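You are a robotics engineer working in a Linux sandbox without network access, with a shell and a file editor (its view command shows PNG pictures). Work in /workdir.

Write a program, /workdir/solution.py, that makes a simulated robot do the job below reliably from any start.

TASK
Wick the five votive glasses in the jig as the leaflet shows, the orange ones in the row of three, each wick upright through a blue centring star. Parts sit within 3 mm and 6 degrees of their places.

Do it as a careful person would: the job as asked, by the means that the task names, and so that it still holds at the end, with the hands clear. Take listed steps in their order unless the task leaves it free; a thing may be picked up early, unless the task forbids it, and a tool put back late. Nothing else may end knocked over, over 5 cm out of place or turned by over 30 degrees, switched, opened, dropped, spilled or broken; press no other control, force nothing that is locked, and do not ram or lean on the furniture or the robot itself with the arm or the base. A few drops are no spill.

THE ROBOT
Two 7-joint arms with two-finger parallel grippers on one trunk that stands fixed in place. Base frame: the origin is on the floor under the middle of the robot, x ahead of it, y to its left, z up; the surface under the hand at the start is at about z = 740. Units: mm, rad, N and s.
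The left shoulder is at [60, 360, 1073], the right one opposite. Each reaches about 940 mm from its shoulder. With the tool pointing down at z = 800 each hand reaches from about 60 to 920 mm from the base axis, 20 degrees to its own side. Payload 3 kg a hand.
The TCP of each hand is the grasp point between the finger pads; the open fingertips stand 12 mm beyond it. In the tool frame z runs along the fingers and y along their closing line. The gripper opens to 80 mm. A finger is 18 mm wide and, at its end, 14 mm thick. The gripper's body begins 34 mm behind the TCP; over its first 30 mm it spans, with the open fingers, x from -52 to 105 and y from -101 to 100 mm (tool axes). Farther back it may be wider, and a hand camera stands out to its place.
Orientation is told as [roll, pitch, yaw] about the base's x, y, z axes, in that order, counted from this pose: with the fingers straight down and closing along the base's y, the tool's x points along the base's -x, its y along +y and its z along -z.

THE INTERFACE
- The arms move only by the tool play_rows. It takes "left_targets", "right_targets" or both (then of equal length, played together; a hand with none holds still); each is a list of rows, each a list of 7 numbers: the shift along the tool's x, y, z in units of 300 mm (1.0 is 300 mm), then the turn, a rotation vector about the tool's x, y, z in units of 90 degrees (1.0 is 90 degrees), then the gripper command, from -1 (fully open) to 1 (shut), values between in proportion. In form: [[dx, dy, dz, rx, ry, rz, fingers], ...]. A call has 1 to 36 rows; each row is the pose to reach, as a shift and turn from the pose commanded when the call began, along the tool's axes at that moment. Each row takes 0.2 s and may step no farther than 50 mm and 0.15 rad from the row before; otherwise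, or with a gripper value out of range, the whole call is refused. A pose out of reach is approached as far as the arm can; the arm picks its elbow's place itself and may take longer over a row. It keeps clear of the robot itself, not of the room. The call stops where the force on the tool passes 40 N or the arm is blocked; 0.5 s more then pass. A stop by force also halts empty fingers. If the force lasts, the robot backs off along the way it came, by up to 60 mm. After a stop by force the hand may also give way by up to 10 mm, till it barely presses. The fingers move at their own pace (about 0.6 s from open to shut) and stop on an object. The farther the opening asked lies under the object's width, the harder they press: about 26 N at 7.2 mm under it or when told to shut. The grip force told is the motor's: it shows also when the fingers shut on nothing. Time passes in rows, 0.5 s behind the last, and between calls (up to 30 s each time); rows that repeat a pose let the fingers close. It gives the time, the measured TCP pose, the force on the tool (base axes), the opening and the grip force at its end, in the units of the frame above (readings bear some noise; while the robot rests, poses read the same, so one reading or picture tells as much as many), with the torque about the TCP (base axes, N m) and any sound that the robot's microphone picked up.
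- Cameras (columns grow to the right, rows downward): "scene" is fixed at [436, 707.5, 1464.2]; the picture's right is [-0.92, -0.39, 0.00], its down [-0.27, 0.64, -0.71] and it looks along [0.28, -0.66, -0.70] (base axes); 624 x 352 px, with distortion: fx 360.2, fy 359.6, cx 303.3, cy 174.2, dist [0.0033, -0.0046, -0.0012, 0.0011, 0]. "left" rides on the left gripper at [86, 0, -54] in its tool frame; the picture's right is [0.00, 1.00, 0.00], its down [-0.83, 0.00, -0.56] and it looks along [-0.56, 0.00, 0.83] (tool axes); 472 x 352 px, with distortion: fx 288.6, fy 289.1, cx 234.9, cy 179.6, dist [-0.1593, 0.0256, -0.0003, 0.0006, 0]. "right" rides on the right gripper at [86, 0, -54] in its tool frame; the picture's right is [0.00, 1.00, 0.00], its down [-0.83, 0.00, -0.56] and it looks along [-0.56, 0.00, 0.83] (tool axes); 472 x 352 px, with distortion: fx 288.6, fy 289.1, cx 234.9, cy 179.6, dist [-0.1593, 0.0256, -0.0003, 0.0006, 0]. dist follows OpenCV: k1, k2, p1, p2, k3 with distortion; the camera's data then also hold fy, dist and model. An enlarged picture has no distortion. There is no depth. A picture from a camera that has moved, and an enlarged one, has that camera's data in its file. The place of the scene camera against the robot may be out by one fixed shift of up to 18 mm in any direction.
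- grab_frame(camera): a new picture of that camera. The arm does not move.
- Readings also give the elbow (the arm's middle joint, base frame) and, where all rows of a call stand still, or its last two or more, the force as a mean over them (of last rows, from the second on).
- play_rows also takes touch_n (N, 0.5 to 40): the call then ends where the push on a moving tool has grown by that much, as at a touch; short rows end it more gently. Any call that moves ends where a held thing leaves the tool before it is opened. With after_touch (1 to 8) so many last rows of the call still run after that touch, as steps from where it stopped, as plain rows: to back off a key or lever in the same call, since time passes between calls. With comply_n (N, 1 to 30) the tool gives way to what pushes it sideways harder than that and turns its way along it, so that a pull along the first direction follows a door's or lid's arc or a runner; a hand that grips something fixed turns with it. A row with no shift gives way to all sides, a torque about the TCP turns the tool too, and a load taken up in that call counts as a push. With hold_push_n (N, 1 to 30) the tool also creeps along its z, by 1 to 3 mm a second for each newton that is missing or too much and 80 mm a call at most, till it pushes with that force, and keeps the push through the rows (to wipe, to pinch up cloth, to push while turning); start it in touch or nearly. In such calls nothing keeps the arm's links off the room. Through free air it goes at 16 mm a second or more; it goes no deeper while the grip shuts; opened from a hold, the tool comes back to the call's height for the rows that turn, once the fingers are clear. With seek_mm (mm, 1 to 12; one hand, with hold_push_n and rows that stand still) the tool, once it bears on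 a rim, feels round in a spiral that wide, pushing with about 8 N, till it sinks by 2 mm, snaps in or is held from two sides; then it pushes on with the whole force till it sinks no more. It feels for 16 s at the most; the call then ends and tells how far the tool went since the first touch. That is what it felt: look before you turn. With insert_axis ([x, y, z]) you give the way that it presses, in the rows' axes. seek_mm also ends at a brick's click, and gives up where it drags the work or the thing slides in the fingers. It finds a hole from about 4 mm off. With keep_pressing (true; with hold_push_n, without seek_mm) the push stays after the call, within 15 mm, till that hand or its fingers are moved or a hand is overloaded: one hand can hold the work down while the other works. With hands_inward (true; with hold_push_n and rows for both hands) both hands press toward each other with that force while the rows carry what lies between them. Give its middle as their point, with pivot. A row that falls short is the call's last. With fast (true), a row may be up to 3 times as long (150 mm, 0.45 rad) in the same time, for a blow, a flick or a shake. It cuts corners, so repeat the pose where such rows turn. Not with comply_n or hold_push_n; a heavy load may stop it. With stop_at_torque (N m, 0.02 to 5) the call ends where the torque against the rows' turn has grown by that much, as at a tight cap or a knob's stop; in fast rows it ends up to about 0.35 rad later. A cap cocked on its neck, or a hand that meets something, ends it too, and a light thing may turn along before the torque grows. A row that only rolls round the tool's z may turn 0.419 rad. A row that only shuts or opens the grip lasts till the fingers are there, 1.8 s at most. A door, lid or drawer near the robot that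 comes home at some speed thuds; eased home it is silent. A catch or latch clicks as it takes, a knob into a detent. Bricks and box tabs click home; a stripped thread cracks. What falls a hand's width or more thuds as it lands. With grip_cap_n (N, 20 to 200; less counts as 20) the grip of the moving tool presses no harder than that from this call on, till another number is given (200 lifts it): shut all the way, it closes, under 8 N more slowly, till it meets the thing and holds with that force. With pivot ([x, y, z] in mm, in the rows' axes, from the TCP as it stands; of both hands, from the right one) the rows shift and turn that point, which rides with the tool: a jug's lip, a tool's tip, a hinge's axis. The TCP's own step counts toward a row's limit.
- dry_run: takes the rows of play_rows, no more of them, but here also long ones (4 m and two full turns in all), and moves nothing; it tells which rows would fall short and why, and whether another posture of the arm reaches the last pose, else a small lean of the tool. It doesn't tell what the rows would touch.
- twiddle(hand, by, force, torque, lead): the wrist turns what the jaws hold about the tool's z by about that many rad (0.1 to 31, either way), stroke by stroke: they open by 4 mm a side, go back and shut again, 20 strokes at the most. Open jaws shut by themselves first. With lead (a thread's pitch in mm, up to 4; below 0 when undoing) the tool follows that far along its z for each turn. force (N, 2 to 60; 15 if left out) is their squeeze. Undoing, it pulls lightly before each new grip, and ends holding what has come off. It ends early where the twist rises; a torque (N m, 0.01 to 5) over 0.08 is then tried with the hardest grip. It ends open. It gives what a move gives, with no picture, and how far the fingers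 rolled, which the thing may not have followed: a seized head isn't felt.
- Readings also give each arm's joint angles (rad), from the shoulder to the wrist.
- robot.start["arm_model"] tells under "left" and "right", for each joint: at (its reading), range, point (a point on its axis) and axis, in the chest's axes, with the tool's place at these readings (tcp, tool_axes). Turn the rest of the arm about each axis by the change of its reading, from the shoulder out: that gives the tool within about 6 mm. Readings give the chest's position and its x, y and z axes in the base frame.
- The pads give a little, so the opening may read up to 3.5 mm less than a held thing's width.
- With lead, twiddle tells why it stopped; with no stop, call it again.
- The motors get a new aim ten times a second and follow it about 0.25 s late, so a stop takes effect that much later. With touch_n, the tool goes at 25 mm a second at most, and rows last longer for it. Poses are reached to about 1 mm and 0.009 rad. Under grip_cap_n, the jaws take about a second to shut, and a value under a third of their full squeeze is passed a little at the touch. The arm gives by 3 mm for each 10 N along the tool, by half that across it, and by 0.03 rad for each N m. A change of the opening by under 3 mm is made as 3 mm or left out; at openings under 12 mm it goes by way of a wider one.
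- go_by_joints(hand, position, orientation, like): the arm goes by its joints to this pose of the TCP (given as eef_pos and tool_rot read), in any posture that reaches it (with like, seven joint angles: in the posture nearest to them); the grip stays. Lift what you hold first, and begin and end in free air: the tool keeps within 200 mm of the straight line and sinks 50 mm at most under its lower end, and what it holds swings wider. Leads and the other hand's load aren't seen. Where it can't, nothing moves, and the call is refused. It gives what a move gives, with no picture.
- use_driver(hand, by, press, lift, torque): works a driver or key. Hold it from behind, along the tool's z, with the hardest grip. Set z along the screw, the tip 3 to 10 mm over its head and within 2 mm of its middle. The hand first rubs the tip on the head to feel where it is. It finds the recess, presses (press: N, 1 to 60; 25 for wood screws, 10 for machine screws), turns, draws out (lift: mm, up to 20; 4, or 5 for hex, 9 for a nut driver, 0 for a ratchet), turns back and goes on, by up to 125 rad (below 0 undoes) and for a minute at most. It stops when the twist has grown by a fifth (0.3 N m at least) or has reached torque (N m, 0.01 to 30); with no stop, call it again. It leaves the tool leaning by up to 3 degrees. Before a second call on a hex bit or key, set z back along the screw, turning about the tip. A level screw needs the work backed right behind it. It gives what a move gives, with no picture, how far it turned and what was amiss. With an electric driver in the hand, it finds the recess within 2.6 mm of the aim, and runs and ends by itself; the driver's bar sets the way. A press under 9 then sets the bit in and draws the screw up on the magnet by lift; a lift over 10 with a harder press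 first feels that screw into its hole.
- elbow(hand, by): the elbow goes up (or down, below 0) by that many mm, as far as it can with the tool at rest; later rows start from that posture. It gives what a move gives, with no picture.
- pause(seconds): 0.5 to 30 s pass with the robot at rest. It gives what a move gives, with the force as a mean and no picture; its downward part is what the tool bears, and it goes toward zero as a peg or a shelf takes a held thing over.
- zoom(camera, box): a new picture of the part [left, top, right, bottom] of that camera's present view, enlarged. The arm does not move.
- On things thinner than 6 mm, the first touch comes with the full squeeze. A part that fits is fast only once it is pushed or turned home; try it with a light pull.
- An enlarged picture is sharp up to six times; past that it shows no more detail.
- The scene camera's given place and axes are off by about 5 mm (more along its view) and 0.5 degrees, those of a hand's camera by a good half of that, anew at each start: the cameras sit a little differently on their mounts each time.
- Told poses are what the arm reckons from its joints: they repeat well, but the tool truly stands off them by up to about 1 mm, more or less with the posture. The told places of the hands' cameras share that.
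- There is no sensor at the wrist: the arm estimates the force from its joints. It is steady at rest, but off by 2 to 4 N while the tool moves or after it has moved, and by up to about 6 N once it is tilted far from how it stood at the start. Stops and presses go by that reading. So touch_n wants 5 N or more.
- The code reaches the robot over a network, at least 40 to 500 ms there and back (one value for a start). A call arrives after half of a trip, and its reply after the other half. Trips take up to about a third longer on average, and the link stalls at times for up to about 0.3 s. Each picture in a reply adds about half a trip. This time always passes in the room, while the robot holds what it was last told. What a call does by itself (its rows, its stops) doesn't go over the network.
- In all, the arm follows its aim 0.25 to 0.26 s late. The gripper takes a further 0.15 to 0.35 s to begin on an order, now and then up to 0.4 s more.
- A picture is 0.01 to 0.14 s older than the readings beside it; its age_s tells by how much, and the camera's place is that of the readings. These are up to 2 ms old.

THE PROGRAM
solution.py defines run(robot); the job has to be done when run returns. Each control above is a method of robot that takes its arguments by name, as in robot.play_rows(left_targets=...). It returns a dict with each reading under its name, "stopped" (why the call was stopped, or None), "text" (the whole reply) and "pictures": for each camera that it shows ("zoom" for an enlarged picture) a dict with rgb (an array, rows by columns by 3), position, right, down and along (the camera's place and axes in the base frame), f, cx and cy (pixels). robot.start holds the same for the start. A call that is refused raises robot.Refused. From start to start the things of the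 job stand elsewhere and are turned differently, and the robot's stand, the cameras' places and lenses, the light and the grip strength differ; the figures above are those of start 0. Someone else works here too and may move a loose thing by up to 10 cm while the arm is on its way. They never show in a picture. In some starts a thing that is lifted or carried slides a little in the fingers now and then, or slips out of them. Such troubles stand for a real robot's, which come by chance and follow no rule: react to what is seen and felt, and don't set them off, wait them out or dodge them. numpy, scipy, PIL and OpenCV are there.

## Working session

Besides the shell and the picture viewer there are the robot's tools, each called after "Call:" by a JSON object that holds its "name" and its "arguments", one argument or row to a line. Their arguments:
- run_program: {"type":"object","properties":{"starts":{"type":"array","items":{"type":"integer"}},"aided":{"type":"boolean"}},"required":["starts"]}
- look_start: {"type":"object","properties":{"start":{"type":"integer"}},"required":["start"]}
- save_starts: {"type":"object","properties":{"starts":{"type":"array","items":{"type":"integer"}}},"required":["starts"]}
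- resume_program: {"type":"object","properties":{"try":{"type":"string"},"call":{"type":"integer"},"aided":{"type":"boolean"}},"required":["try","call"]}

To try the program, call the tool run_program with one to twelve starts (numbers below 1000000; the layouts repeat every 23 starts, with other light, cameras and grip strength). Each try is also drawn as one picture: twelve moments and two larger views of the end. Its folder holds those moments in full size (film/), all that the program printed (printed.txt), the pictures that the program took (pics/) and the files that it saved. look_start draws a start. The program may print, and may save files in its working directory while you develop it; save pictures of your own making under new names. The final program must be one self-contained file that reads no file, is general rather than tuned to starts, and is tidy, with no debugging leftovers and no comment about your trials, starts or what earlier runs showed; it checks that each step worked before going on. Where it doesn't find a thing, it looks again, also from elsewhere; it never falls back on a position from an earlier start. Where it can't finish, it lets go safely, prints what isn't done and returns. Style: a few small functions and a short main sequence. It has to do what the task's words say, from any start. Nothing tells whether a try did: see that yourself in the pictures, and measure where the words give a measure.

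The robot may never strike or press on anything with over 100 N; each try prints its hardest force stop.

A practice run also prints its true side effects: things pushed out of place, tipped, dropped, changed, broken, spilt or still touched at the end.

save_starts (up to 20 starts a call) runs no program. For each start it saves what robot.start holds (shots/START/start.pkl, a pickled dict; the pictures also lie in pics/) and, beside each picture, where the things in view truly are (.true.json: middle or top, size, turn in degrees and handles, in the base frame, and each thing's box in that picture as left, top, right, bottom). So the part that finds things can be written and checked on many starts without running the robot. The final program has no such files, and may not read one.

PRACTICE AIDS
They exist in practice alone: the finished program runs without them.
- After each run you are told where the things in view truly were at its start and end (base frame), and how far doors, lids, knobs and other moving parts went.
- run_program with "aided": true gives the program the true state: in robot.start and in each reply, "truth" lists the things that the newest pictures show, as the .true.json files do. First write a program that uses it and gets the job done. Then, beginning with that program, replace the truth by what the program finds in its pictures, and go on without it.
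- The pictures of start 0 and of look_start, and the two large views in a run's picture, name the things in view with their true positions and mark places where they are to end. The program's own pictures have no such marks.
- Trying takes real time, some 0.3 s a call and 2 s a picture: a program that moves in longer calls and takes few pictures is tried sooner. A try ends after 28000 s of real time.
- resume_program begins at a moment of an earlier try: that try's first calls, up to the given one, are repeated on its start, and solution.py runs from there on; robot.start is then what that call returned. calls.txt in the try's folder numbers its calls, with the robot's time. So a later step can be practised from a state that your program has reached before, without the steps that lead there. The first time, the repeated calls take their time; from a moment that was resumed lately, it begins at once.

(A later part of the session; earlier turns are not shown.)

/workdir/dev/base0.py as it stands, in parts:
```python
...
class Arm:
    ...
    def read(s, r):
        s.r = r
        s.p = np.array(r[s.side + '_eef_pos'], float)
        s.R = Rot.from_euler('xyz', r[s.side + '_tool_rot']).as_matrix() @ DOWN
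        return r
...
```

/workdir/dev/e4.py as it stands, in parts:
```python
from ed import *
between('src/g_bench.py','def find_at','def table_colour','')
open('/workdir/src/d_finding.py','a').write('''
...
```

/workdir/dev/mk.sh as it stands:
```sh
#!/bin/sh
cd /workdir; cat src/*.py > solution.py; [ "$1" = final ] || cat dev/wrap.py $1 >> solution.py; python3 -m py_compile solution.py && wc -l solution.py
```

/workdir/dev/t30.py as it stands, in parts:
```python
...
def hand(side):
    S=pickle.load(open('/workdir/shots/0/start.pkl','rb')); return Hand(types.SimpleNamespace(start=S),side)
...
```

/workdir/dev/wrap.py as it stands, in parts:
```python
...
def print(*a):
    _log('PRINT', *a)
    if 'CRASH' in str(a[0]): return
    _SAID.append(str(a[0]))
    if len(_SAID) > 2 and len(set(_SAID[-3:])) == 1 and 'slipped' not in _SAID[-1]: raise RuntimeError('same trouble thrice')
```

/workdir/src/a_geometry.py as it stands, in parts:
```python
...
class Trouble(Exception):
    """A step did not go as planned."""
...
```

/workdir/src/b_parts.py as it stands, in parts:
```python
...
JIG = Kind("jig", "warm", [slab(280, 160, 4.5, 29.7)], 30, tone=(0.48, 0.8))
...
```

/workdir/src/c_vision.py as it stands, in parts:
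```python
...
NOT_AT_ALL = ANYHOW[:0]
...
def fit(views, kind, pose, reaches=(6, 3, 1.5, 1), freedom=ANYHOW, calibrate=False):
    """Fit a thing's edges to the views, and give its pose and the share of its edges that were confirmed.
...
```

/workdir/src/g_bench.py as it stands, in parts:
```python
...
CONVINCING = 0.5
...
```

```bash
cd /workdir; cat src/g*.py src/h*.py; cat dev/wrap.py
```

```text
# ---------------------------------------------------------------- knowing the table

SURVEY = {"left": [(620, 50, 1120, -0.35), (560, 250, 1120, -0.35), (690, 250, 1100, -0.35), (690, 480, 1100, -0.35),
                   (560, 500, 1120, -0.35)],
          "right": [(560, -250, 1100, -0.35), (690, -250, 1080, -0.35), (720, -300, 990, 0.1), (720, -130, 990, 0.1),
                    (620, -30, 1100, -0.35)]}
CONVINCING = 0.5


class Bench:
    """The two hands, and what they know of the table: its relief, the loose parts and what stands in each pocket."""

    def __init__(self, robot):
        self.left, self.right = self.hands = [Hand(robot, side) for side in ("left", "right")]
        self.ground = np.full(GROUND.shape[:2], TABLE + 150)
        self.far_edge = None
        self.unsure = True      # whether the table has to be looked over again
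        self.mishaps = (Trouble, robot.Refused, ValueError)
        self.loose = []
        self.stacks = [[None] * 3 for _ in POCKETS]

    def other(self, hand):
        return self.right if hand is self.left else self.left

    def nearer(self, point):
        return self.left if point[1] > 0 else self.right

    def parts(self):
        return [part for part in sum(self.stacks, self.loose) if part]

    def relief(self, without=None):
        return Relief(self.ground, [part for part in self.parts() if part is not without])

    def lacking(self):
        return [f"{kind.name} in pocket {slot + 1}" for slot, stack in enumerate(self.stacks)
                for kind, part in zip(STACKS[slot], stack) if not (part and part.seated)]

    def forget(self, part):
        self.loose = [other for other in self.loose if other is not part]
        self.stacks = [[None if other is part else other for other in stack] for stack in self.stacks]

    def cruise(self, hand, goal):
        """The height at which the hand and its load pass over everything on the way to the goal."""
        way = hand.path(hand.pose, goal, np.linspace(0, 1, 60))
        points = way.carry(hand_points(hand.opening))
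        if hand.load:
            load = (way @ hand.load.pose).carry(np.concatenate(hand.load.kind.pieces))
            points = np.concatenate([points, load - hand.load.kind.sag * UP], axis=1)
        lack = 12 - self.relief().clearance(points, 7)
        return np.max(way.p[:, 2] + lack, where=lack > 0, initial=TABLE)

    def rise(self, hand):
        """Go straight up until the hand is clear."""
        hand.move(hand.pose.shifted(max(self.cruise(hand, hand.pose) - hand.pose.p[2], 1) * UP))

    def travel(self, hand, goal):
        """Up, across and down to the goal."""
        cruise = self.cruise(hand, goal)
        for pose in (hand.pose, goal):
            if cruise > pose.p[2]:
                hand.move(pose.shifted((cruise - pose.p[2]) * UP))
        hand.move(goal)

    def park(self, hand):
        if norm(hand.pose.p - REST[hand.side]) > 10:
            self.travel(hand, Pose(np.array(REST[hand.side]), hand_axes(0.0)))

    def visit(self, hand, poses):
        """Take the open hand to each of the poses in turn, with the other one out of the way."""
        self.park(self.other(hand))
        hand.opening = 80
        for pose in poses:
            self.travel(hand, pose)
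            yield

    def look(self, hand, point, radius, count, distance=230):
        """Enlarged views of a place from several sides."""
        poses = viewpoints(hand, point, distance, count, self.relief())
        return [hand.picture(point, radius) for _ in self.visit(hand, poses)]

    def survey(self):
        """Look over the whole table with both hands, and find the jig, the boards and all loose parts."""
        views = []
        for hand in self.hands:
            poses = [Pose(np.array(place[:3], float), hand_axes(0.0, place[3])) for place in SURVEY[hand.side]]
            own = [hand.picture() for _ in self.visit(hand, poses)]
            hand.grey = table_colour(own)
            views += own
        jig = find_slabs(views, JIG, 1)[0]
        for hand in self.hands[::-1]:
            own = [view for view in views if view.hand is hand]
            if not hand.jig or fit(own, JIG, hand.jig, (2,), NOT_AT_ALL)[1] < 0.55:
                self.calibrate(hand, jig, own)
        boards = [fit(views, TRAY, board, (10, 5, 2), ON_THE_LEVEL)[0] for board in find_slabs(views, TRAY, 2)]
        self.map_ground(views, sorted(boards, key=lambda board: board.p[1]))
        self.loose = []
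        for kind in (*GLASSES, WICK, STAR):
            self.search(kind, views)
        self.unsure = False

    def calibrate(self, hand, jig, views):
        """Fit the jig's place and the camera's mount together, from views all round the jig."""
        views, found = views + self.look(hand, jig.p + 30 * UP, 175, 4, 330), []
        for half_turn in (0, np.pi):
            hand.mount = hand.told_mount
            pose, _ = fit(views, JIG, jig.nudged(np.r_[np.zeros(5), half_turn]), (12, 6), ON_THE_LEVEL)
            found.append((*fit(views, JIG, pose, (8, 5, 3, 2, 1.5, 1.5), ON_THE_LEVEL, calibrate=True), hand.mount))
        pose, quality, mount = max(found, key=lambda entry: entry[1])
        hand.jig, hand.mount = (pose, mount) if quality > CONVINCING else (None, hand.told_mount)
        if not hand.jig:
            raise Trouble("the jig was not recognised")

    def map_ground(self, views, boards):
        """Lay out the jig, the boards, the leaflet and tub behind them, the cloth on their right, and the walls."""
        self.far_edge = boards[0].p[0] + 140
        self.left.wall, self.right.wall = boards[0].p[1] + 995, 350 - boards[0].p[1]
        behind, y = GROUND[..., 0] - self.far_edge, GROUND[..., 1]
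        leaflet = np.maximum(behind - np.where(y > leaflet_end(views, boards[0].p + [140, 0, 0]), 26, 80), 0) / 0.56
        tub = 95 * ((behind > 25) & (y > boards[1].p[1] - 55))
        cloth = 50 * ((abs(behind + 130) < 95) & (y < boards[0].p[1] - 126))
        self.ground = TABLE + np.max([leaflet, tub, cloth], axis=0)
        for kind, pose in ((TRAY, boards[0]), (TRAY, boards[1]), (JIG, self.left.jig)):
            stamp(self.ground, pose.carry(kind.pieces[0]))

    def collect(self, views, kind, centre, radius):
        """Add the parts of a kind that the views show round a centre to the loose ones. Gives the doubtful places."""
        ground = GROUND[(norm(GROUND - centre * [1, 1, 0]) < radius) & (GROUND[..., 0] < self.far_edge + 10)]
        doubtful = []
        for part, quality in find_parts(views, kind, ground + np.outer(Relief(self.ground).height(ground), UP)):
            if not any(part.overlaps(other) for other in self.parts()):
                (self.loose if quality > (0.6 if kind is WICK else 0.4) else doubtful).append(part)
        return [part.middle for part in doubtful]

    def search(self, kind, views):
        """Find the parts of a kind. While any is missing, look closer: at doubtful places, then everywhere."""
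        patches = block(np.arange(self.far_edge - 70, 380, -160), np.arange(-320, 560, 160), [BOARD])
        patches = sorted(patches, key=lambda patch: norm(patch - self.left.jig.p))
        for place in self.collect(views, kind, self.left.jig.p, 650)[:3] + patches:
            if sum(part.kind is kind for part in self.parts()) < sum(kind in stack for stack in STACKS):
                with contextlib.suppress(Trouble):
                    self.collect(self.look(self.nearer(place), place, 120, 3, 260), kind, place, 125)

    def locate(self, hand, part):
        """Measure a loose part's pose from close by."""
        kind, around = part.kind, np.arange(-24, 25, 3)
        views = self.look(hand, part.middle, 45 if kind is STAR else 62, 3)
        points = part.middle + block(around, around, [-8, 0, 8])
        groups = find_stems(views, points, [part.pose.axis]) if kind is WICK else find_blobs(views, kind, points)
        pose, quality = recognise(views, kind, sum(groups[:1], [part.pose]))
        if quality < CONVINCING:
            raise Trouble(f"the {kind.name} is not where it was seen")
        part.pose, part.seen_by = pose, hand

    def inspect(self, hand, slot, count):
        """See what stands in a pocket, up to the given layer. Gives the place of each layer."""
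        pocket = hand.jig.carry(POCKETS)[slot] * [1, 1, 0]
        views = self.look(hand, pocket + UP * (775, 805, 810)[count - 1], 66, 2)
        jig, quality = fit(views, JIG, hand.jig, (8, 4, 2, 1), ON_THE_LEVEL[:2])
        if quality < 0.25 or (quality > CONVINCING and norm(jig.p - hand.jig.p) > 6):
            self.left.jig = self.right.jig = None
            raise Trouble("the jig has moved")
        if quality < 0.7:       # the glasses hide too much of it for a closer measurement
            jig = hand.jig
        axis, places = jig.carry(POCKETS)[slot] * [1, 1, 0], []
        for layer, kind in enumerate(STACKS[slot][:count]):
            places.append(Pose(axis + kind.seat * UP, jig.R))
            self.stacks[slot][layer] = part = find_at(views, kind, places[-1])
            if part:
                self.loose = [other for other in self.loose if not part.overlaps(other)]
                axis = part.pose.p * [1, 1, 0] if layer == 0 else axis
        return places


def table_colour(views):
    """The colour cast of a camera, from the bare grey strip of table in front of the boards."""
    strip = block(np.arange(370, 440, 10), np.arange(-400, 600, 10), [TABLE])
    colours = np.concatenate([sample(view.raw, view.project(strip)) for view in views])
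    return np.nanmedian(colours - colours[:, 1:2], axis=0)


# ---------------------------------------------------------------- handling parts

TOUCH = 9.0


def spun(pose, kind):
    """All the poses in which a part counts as standing at this one."""
    spins = THIRDS if kind is STAR else SPINS
    return pose @ Pose(np.zeros((len(spins), 3)), yawed(spins))


def free_spots(relief, count):
    """Clear, level places: on the front of the table, which both hands reach, or failing that anywhere."""
    heights, spots = relief.widened[0], block(np.arange(440, 780, 20), np.arange(-300, 500, 20), [0])
    room = ndimage.distance_transform_edt((ndimage.morphological_gradient(heights, 3) == 0) & (heights <= BOARD)) * CELL
    room, spots[:, 2] = room[tuple(np.round(cells(spots)).astype(int).T)], relief.height(spots)
    handy = (room > 45) & (abs(spots[:, 0] - 500) < 50) & (abs(spots[:, 1] - 90) < 160)
    scores = np.minimum(room, 130) + 100 - 0.1 * norm(spots - [520, 40, TABLE])
    return np.reshape(peaks(spots, scores * (handy if handy.any() else room > 45), 0, 70)[:count], (-1, 3))


def standing(relief):
    """Poses in which a part can be stood aside."""
    spots = free_spots(relief, 6)
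    return Pose(np.repeat(spots, len(SPINS), axis=0), np.tile(yawed(SPINS), (len(spots), 1, 1)))


def lying(relief, kind):
    """Poses in which a part can be laid aside, with its top to the left or right, where it is easy to take."""
    spots = free_spots(relief, 2)
    spot, heading, spin = grid(np.arange(len(spots)), np.radians([-30, 0, 30, 150, 180, 210]), SPINS)
    axes = yawed(heading) @ turn([np.pi / 2, 0, 0]) @ yawed(spin)
    return Pose(spots[spot] + kind.radius * UP - kind.height / 2 * axes[..., 2], axes)


def held_out(hand):
    """Poses in which a hand can hold a star out to the other one."""
    axes = turn([np.radians(75 if hand.side == "left" else -75), 0, 0]) @ yawed(SPINS)
    return Pose(np.tile([520.0, 50.0, 1000.0], (len(SPINS), 1)), axes)


@dataclass
class Move:
    """How a hand is to take a part, and the poses to which it may bring it."""
    hand: Hand
    grip: Grip
    grasp: Pose
    goals: Pose = None


def plan(bench, part, placer, place, relief=None):
    """The best next move for a part: to its place, or else aside, upright if possible. None if no hand can take it."""
    kind, relief, hands = part.kind, relief or bench.relief(without=part), (placer, bench.other(placer))
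    choices = [(placer, spun(place, kind))] if place and part.pose.tilt < 35 else []
    choices += [(hand, standing(relief)) for hand in hands]
    choices += [(hand, lying(relief, kind)) for hand in hands if kind is not STAR]
    grips = [waist_grip(kind, 20), waist_grip(kind, 10)] + ([end_grip(kind)] if kind in GLASSES else [])
    ways = list(itertools.product(grips, choices))
    ways += [(arm_grip(), (hand, held_out(hand))) for hand in hands if kind is STAR]
    for grip, (hand, goals) in ways:
        grasp = best_grasp(hand, part, grip, goals, relief)
        if grasp:
            return Move(hand, grip, grasp, goals)


def pick(bench, part, move):
    """Check that the part is still there, close the fingers on it, and check that they hold it."""
    hand, kind, tool = move.hand, part.kind, part.pose @ move.grasp
    hand.opening = move.grip.opening
    bench.travel(hand, backed_off(tool, APPROACH))
    if fit([hand.picture(part.middle, 62)], kind, part.pose, (3, 1.5), ANYHOW[:2])[1] < 0.3:
        raise Trouble(f"the {kind.name} has been moved")
    hand.glide(tool, touch_n=TOUCH)
    if norm(hand.pose.p - tool.p) > 4:
        raise Trouble(f"something is in the way of the {kind.name}")
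    if kind is WICK and part.pose.tilt > 60:    # a lying stem is so low that the fingertips have to touch down
        hand.touch_down(3)
    hand.grip(SHUT)
    if not max(move.grip.width - 5.5, EMPTY) < hand.width < move.grip.width + 2.5:
        raise Trouble(f"the fingers missed the {kind.name}")
    bench.forget(part)
    hand.load, hand.source = Part(kind, move.grasp.inverse()), part.pose


def handiest(bench, hand, goals):
    """The goal that suits the way in which the hand holds its load, and the tool's pose for it."""
    tools = goals @ hand.load.pose.inverse()
    costs = effort(hand, tools, bench.relief(), hand.width + RELEASE)
    if not np.isfinite(costs).any():
        raise Trouble(f"there is no room for the {hand.load.kind.name}")
    return goals[np.argmin(costs)], tools[np.argmin(costs)]


def put(bench, hand, goals):
    """Carry the held part to the handiest of the goals, lower it until it bears, and let go."""
    part, (goal, tool) = hand.load, handiest(bench, hand, goals)
    hover = 12 + part.kind.sag - bench.relief().clearance(goal.carry(np.concatenate(part.kind.pieces)), 1)
    bench.travel(hand, tool.shifted(hover * UP))
    hand.glide(tool.shifted(-UP), 4, touch_n=TOUCH)
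    into_pocket = part.kind in GLASSES and goal.p[2] > TABLE + 10 and goal.tilt < 5
    for radius in (1, 2, 3):
        if into_pocket and hand.pose.p[2] > tool.p[2] + 3:
            hand.wiggle(radius)
    if hand.pose.p[2] > tool.p[2] + part.kind.sag + 2:
        raise Trouble(f"the {part.kind.name} did not go down all the way")
    hand.release()
    bench.loose.append(Part(part.kind, goal))
    bench.rise(hand)


def hand_over(bench, giver, goals):
    """Hold a star out by its arm; the other hand takes it by the hub, closing the same way, and stands it aside."""
    taker, (star, tool) = bench.other(giver), handiest(bench, giver, goals)
    bench.travel(giver, tool)
    grip = Grip(STAR.width, 20, Pose(np.outer(STAR.grips, UP), POINTING_DOWN[None]))
    tools = star @ grip.poses[0]
    parallel = np.abs(tools.R[..., 1] @ tool.R[:, 1]) > 0.99
    grasp = grip.poses[0, np.argmin(np.where(parallel, taker.strain(tools), np.inf))]
    pick(bench, Part(STAR, star), Move(taker, grip, grasp))
    giver.release()
    giver.move(giver.pose.shifted(-APPROACH * star.axis), touch_n=TOUCH)
    bench.park(giver)
    put(bench, taker, standing(bench.relief()))


def shift(bench, part, placer, place=None):
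    """Move a part one step: to its place if that can be done at once, else aside. False if no hand can take it."""
    move = plan(bench, part, placer, place)
    for _ in bench.hands:
        if move and move.hand is not part.seen_by:
            bench.locate(move.hand, part)
            move = plan(bench, part, placer, place)
    if move:
        bench.park(bench.other(move.hand))
        move.hand.failures.append(part.pose @ move.grasp)
        pick(bench, part, move)
        from_underneath = part.kind is STAR and move.grasp.tilt < 90
        (hand_over if from_underneath else put)(bench, move.hand, move.goals)
        move.hand.failures.pop()
    return bool(move)


def fetch(bench, parts, placer, place):
    """Move one of the parts toward the place. While no hand can take any, look closer at the first of them
    and clear away what hems it in."""
    def gap(pile):
        return min((norm((other.middle - parts[0].middle)[:2]) for other in pile), default=np.inf)

    piles = bench.stacks + [[part] for part in bench.loose]
    piles = [[other for other in pile[::-1] if other and other not in parts] for pile in piles]
    piles = sorted((pile for pile in piles if gap(pile) < 150), key=gap)
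    while not any(shift(bench, part, placer, place) for part in parts):
        if not parts[0].seen_by:
            bench.locate(bench.nearer(parts[0].middle), parts[0])
        elif piles and plan(bench, parts[0], placer, None, Relief(bench.ground)):
            place = None
            all(shift(bench, other, other.seen_by or placer) for other in piles.pop(0))
        else:
            raise Trouble(f"no hand can take the {parts[0].kind.name}")


def let_go(bench):
    """Set down what is still held: aside, or where it came from, or else right below. Take the open hands clear."""
    for hand in sorted(bench.hands, key=lambda hand: bool(hand.load)):
        for goals in (standing(bench.relief()), hand.source[None]) if hand.load else ():
            with contextlib.suppress(*bench.mishaps):
                if hand.load:
                    put(bench, hand, goals)
        with contextlib.suppress(*bench.mishaps):
            if hand.load:
                hand.glide(hand.pose.shifted((TABLE - hand.pose.p[2]) * UP), 4, touch_n=TOUCH)
        with contextlib.suppress(*bench.mishaps):
            if hand.opening == SHUT:
                hand.release()
            bench.park(hand)


# ---------------------------------------------------------------- the job

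def placer_for(bench, kind, slot):
    """The hand that serves a pocket: the one on the part's side of the table, unless the pocket is too far for it."""
    hand = bench.left if kind in GLASSES else bench.right
    point = hand.jig.carry(POCKETS)[slot] * [1, 1, 0] + (kind.seat + kind.grips[0]) * UP
    axes = hand_axes(*grid(SPINS, np.radians([-20, -10, 0, 10, 20])))
    return hand if hand.strain(Pose(point + 0 * axes[..., 0], axes)).min() < 1.5 else bench.other(hand)


def advance(bench, slot, count):
    """Inspect a pocket and make one move toward having its first layers right. True if they already are."""
    kinds = STACKS[slot]
    hand = placer_for(bench, kinds[count - 1], slot)
    places = bench.inspect(hand, slot, count)
    stack = bench.stacks[slot]
    layer = next((layer for layer in range(count) if not (stack[layer] and stack[layer].seated)), None)
    if layer is None:
        return True
    kind, place = kinds[layer], places[layer]
    in_the_way = [part for part in stack[layer:] + bench.loose if part and norm((part.middle - place.p)[:2]) < 40]
    parts = sorted(in_the_way, key=lambda part: part.middle[2])[-1:]
    parts = parts or sorted((part for part in bench.loose if part.kind is kind),
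                            key=lambda part: part.pose.tilt + 0.1 * part.pose.p[0])
    if not parts:
        raise Trouble(f"no {kind.name} was found")
    fetch(bench, parts, hand, place if parts[0].kind is kind and len(in_the_way) < 2 else None)
    return False


def stand_up(bench):
    """Make one move toward having all glasses stand, before the jig fills and hems them in. True if none is left."""
    toppled = [part for part in bench.loose if part.kind in GLASSES and part.pose.tilt > 35]
    return not any(shift(bench, part, bench.left) for part in toppled)


def persist(bench, step, *arguments):
    """Repeat a step until it reports success, recovering from mishaps. False if it never does."""
    for _ in range(12):
        try:
            if bench.unsure:
                let_go(bench)
                bench.survey()
            if step(bench, *arguments):
                return True
        except bench.mishaps as trouble:
            print(trouble)
            bench.unsure = True
    return False


def run(robot):
    bench = Bench(robot)
    persist(bench, stand_up)
    for layers in (1, 2, 3, 3):     # glasses, wicks, stars, and a last check of everything
        if not all(persist(bench, advance, slot, layers) for slot in range(len(POCKETS))):
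            break
    let_go(bench)
    print(f"Not done: {', '.join(bench.lacking())}" if bench.lacking() else "All five glasses are wicked.")


# ==== development wrapper
import pickle as _pk, time as _time, traceback as _tb
np.set_printoptions(precision=2, suppress=True, linewidth=220)
_CMD = {}; _ERR = []; _LOG = None; _VIEWS = []; _EV = []; _TRUTH = []; _N = [0]; _T = [0]
def _log(*a):
    _LOG.write(f'[{_N[0]} {_T[0]:.0f}s] ' + ' '.join(str(x) for x in a) + '\n'); _LOG.flush()
def _ps(p):
    return f'{np.round(p.p,1)} ax{np.round(p.axis,3)*100} yaw{np.degrees(np.arctan2(p.R[1,0],p.R[0,0])):.1f}'
_AM = {'left': {'point': [[60.0, 360.0, 0.0], [60.0, 360.0, 0.0], [48.5, 364.6, 315.8], [120.7, 324.8, 319.0], [450.0, 143.7, 204.9], [450.0, 143.7, 204.9], [527.1, 101.4, 97.8]], 'axis': [[0.0, 0.0, -1.0], [0.3753, 0.9269, 0.0], [0.0363, -0.0147, -0.9992], [0.4831, 0.8755, 0.0047], [-0.7668, 0.4205, 0.485], [0.4809, 0.8768, 0.0], [0.0008, -0.0005, 1.0]], 'tool_axes': [[-1.0, 0.0, 0.0008], [0.0, 1.0, 0.0005], [-0.0008, 0.0005, -1.0]], 'range': [[-2.86234, 2.86234], [-1.72788, 1.72788], [-2.86234, 2.86234], [0.10472, 3.03687], [-2.86234, 2.86234], [-0.57596, 3.12414], [-3.64774, 2.07694]]}, 'right': {'point': [[60.0, -360.0, 0.0], [60.0, -360.0, 0.0], [-9.1, -361.3, 308.4], [71.1, -353.8, 326.3], [432.7, -323.9, 175.9], [432.7, -323.9, 175.9], [520.4, -317.1, 68.9]], 'axis': [[0.0, 0.0, 1.0], [-0.0185, 0.9998, 0.0], [-0.2185, -0.004, 0.9758], [-0.0889, 0.9959, -0.0158], [0.8202, 0.0642, -0.5684], [-0.0779, 0.997, 0.0002], [0.0001, 0.0002, -1.0]], 'tool_axes': [[-1.0, 0.0008, -0.0001], [0.0008, 1.0, 0.0002], [0.0001, 0.0002, -1.0]], 'range': [[-2.86234, 2.86234], [-1.72788, 1.72788], [-2.86234, 2.86234], [0.10472, 3.03687], [-2.86234, 2.86234], [-0.57596, 3.12414], [-3.64774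, 2.07694]]}}
class _Spy:
    def __init__(s, r):
        s.r = r; s.start = r.start; s.Refused = r.Refused
        if 'arm_model' not in r.start or 'right' not in r.start.get('pictures', {}):
            a, b = r.grab_frame(camera='left'), r.grab_frame(camera='right')
            s.start = {**r.pause(seconds=0.5), 'arm_model': _AM, 'pictures': {**a['pictures'], **b['pictures']}}
            s.start.setdefault('chest position', [0, 0, 1073.1])
    def __getattr__(s, n):
        def f(**k):
            o = getattr(s.r, n)(**k); _N[0] += 1; _T[0] = o.get('t', _T[0])
            if n == 'zoom': _TRUTH.append(o.get('truth'))
            else:
                side = k.get('hand') or ('left' if 'left_targets' in k else 'right')
                opt = {a: b for a, b in k.items() if 'targets' not in a}
                if side + '_eef_pos' in o:
                    now = Pose(np.array(o[side + '_eef_pos']), Rotation.from_euler('xyz', o[side + '_tool_rot']).as_matrix() @ POINTING_DOWN)
                    if n == 'play_rows' and not o['stopped'] and side in _CMD:
                        row = np.array(k[side + '_targets'][-1]); _CMD[side] = _CMD[side].nudged(np.r_[row[:3] * 300, row[3:6] * np.pi / 2])
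                    elif n == 'go_by_joints': _CMD[side] = Pose(np.array(k['position']), Rotation.from_euler('xyz', k['orientation']).as_matrix() @ POINTING_DOWN); opt = ''
                    else: _CMD[side] = now
                    _ERR.append((side, n, *(now.p - _CMD[side].p), o[side + '_elbow'][1]))
                    _log('   .', n[:4], side[0], len(k.get(side + '_targets', [])), o[side + '_eef_pos'], np.degrees(o[side + '_tool_rot']).round(0), 'w', o[side + '_width'], 'F', o[side + '_ft_force'], 'q', np.round(o[side + '_joint angles'], 1), opt or '', ('STOP ' + str(o['stopped'])) if o['stopped'] else '')
                ex = [l for l in o['text'].split('\n') if not any(l.startswith(x) for x in ('t:', 'left_', 'right_', 'right joints', 'left joints', 'chest', 'truth')) and l.strip()]
                if any(w in o['text'].lower() for w in ('sound', 'heard', 'thud', 'click', 'short')) or False: _log('   text:', ex)
            return o
        return f
_vi = View.__init__
def _vinit(self, hand, picture):
    _vi(self, hand, picture); self.id = len(_VIEWS)
    _VIEWS.append(dict(side=hand.side, p=hand.pose.p, R=hand.pose.R, width=hand.width, f=picture['f'], cx=picture['cx'], cy=picture['cy'], png=cv2.imencode('.png', picture['rgb'])[1], call=_N[0], truth=_TRUTH[-1] if _TRUTH else None))
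View.__init__ = _vinit
_depth = [0]
def _hook(name):
    f = globals()[name]
    def g(views, kind, start, *a, **k):
        _depth[0] += 1
        try: o = f(views, kind, start, *a, **k)
        finally: _depth[0] -= 1
        if not _depth[0]:
            first = start[0] if isinstance(start, list) else start
            _EV.append(dict(fn=name, views=[v.id for v in views], kind=kind.name, p0=first.p, R0=first.R, p=o[0].p, R=o[0].R, q=o[1], call=_N[0]))
            _log(f'  {name}#{len(_EV)-1}', kind.name, 'v', [v.id for v in views], _ps(o[0]), 'd', np.round(o[0].p - first.p, 1), f'q{o[1]:.2f}', _vs(kind, o[0]) if name == 'recognise' and o[1] > 0.4 else '')
        return o
    globals()[name] = g
_hook('fit'); _hook('recognise')
def _trace(name, show):
    f = globals()[name]
    def g(*a, **k):
        _log(name.upper(), show(*a, **k))
        try: return f(*a, **k)
        except Trouble as e: _log('!! TROUBLE in', name, e); raise
    globals()[name] = g
_trace('advance', lambda b, s, c, *a: f'slot {s} count {c}')
_trace('pick', lambda b, p, m: f'{m.hand.side} {p.kind.name} {m.grip.width:.0f}/{m.grip.opening:.0f} {_ps(p.pose)} tool {_ps(p.pose @ m.grasp)} theta {180-m.grasp.tilt:.0f}')
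_trace('put', lambda b, h, g, *a: f'{h.side} {len(g.p)} goals {_ps(g[0])}')
_trace('hand_over', lambda b, h, g: h.side)
_sv = Bench.survey; _NREC = [0]
def _survey(self):
    _NREC[0] += 1; _log('SURVEY')
    if _NREC[0] > _MAXREC: raise RuntimeError('too many recoveries')
    _sv(self); _log('LOOSE', *[f'{p.kind.name[0]}{p.middle.round().astype(int)}/{p.pose.tilt:.0f}' for p in self.loose])
Bench.survey = _survey
_MAXREC = 7
_co = Bench.collect
def _collect(self, views, kind, centre, radius):
    if radius < 200: _log('SEARCH', kind.name, centre.round())
    return _co(self, views, kind, centre, radius)
Bench.collect = _collect
def _vs(kind, pose):
    mid = pose.carry(np.array([[0, 5.4 * (kind is STAR), kind.height / 2]]))
    if kind is STAR: mid = np.array([pose.carry(np.array([[0, 5.4, 10.5]]) @ R.T)[0] for R in yawed(THIRDS)])
    c = [(norm(m - t['centre']), m - t['centre'], t) for t in (_TRUTH[-1] or []) for m in mid if kind.name.split()[-1] in t['name'] and (kind is not WICK or 'star' not in t['name']) and 'jig' not in t['name']]
    if not c: return ''
    _, d, t = min(c, key=lambda x: x[0])
    return f"err {np.round(d,1)} tilt {pose.tilt:.1f}/{t['tilt']}" + (f" spin {np.degrees(wrap(np.arctan2(pose.R[1,0],pose.R[0,0])-np.radians(t['yaw']),THIRDS[1])):.1f}" if kind is STAR else '')
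_bi = Bench.__init__; _B = []
def _binit(self, robot): _bi(self, robot); _B.append(self)
Bench.__init__ = _binit
_run = run
def run(robot):
    global _LOG
    _LOG = open('log.txt', 'w'); t0 = _time.process_time()
    try: _run(_Spy(robot))
    except Exception: _log('CRASH', _tb.format_exc()); print('CRASH', _tb.format_exc()[-120:])
    _log('END cpu', round(_time.process_time() - t0), 'min elbow', min(e[-1] for e in _ERR))
    _pk.dump(dict(err=_ERR, views=_VIEWS, ev=_EV, hands={h.side: dict(grey=h.grey, mp=h.mount.p, mR=h.mount.R, tp=h.told_mount.p, tR=h.told_mount.R, jig=h.jig and (h.jig.p, h.jig.R)) for h in _B[0].hands}), open('data.pkl', 'wb'))
_SAID = []
def print(*a):
    _log('PRINT', *a)
    if 'CRASH' in str(a[0]): return
    _SAID.append(str(a[0]))
    if len(_SAID) > 2 and len(set(_SAID[-3:])) == 1 and 'slipped' not in _SAID[-1]: raise RuntimeError('same trouble thrice')
```

```bash
cd /workdir; cat dev/ed.py; python3 - <<'E'
import re
p='src/g_bench.py'; s=open(p).read()
s=s.replace("""        self.far_edge = None
""","""        self.far_edge = None
        self.facing = np.zeros(3)   # which way round the jig was last seen; a full jig shows that only faintly
""")
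s=s.replace("fit(own, JIG, hand.jig, (2,), NOT_AT_ALL)[1] < 0.55","fit(own, JIG, hand.jig, (2,), NOT_AT_ALL)[1] < CONVINCING")
s=s.replace("""        pose, quality, mount = max(found, key=lambda entry: entry[1])
""","""        pose, quality, mount = max(found, key=lambda entry: entry[1] + 0.05 * entry[0].R[:, 0] @ self.facing)
""")
s=s.replace("""            raise Trouble("the jig was not recognised")
""","""            raise Trouble("the jig was not recognised")
        self.facing = pose.R[:, 0]
""")
open(p,'w').write(s)
E
sed -n 10,25p src/g_bench.py; dev/mk.sh; awk 'length>120' src/*.py
```

```text
def sub(f,a,b,n=1):
    f='/workdir/'+f; s=open(f).read(); assert s.count(a)>=1,(f,a); assert n==0 or s.count(a)==n,(f,a,s.count(a)); open(f,'w').write(s.replace(a,b))
def between(f,a,b,new):
    f='/workdir/'+f; s=open(f).read(); i=s.index(a); j=s.index(b,i) if b else len(s); open(f,'w').write(s[:i]+new+s[j:])


class Bench:
    """The two hands, and what they know of the table: its relief, the loose parts and what stands in each pocket."""

    def __init__(self, robot):
        self.left, self.right = self.hands = [Hand(robot, side) for side in ("left", "right")]
        self.ground = np.full(GROUND.shape[:2], TABLE + 150)
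        self.far_edge = None
        self.facing = np.zeros(3)   # which way round the jig was last seen; a full jig shows that only faintly
        self.unsure = True      # whether the table has to be looked over again
        self.mishaps = (Trouble, robot.Refused, ValueError)
        self.loose = []
        self.stacks = [[None] * 3 for _ in POCKETS]

    def other(self, hand):
1350 solution.py
```

```bash
cd /workdir; python3 - <<'E'
p='src/g_bench.py'; s=open(p).read()
s=s.replace("""        self.unsure = True      # whether""","""        self.unsure = True          # whether""")
open(p,'w').write(s)
E
dev/mk.sh; python3 -c "print([(s,s%23) for s in (5001,5002,5003,5004,5005,5006,5007,5008,5009,5010,5013,5014)])"
```

```text
1350 solution.py
[(5001, 10), (5002, 11), (5003, 12), (5004, 13), (5005, 14), (5006, 15), (5007, 16), (5008, 17), (5009, 18), (5010, 19), (5013, 22), (5014, 0)]
```

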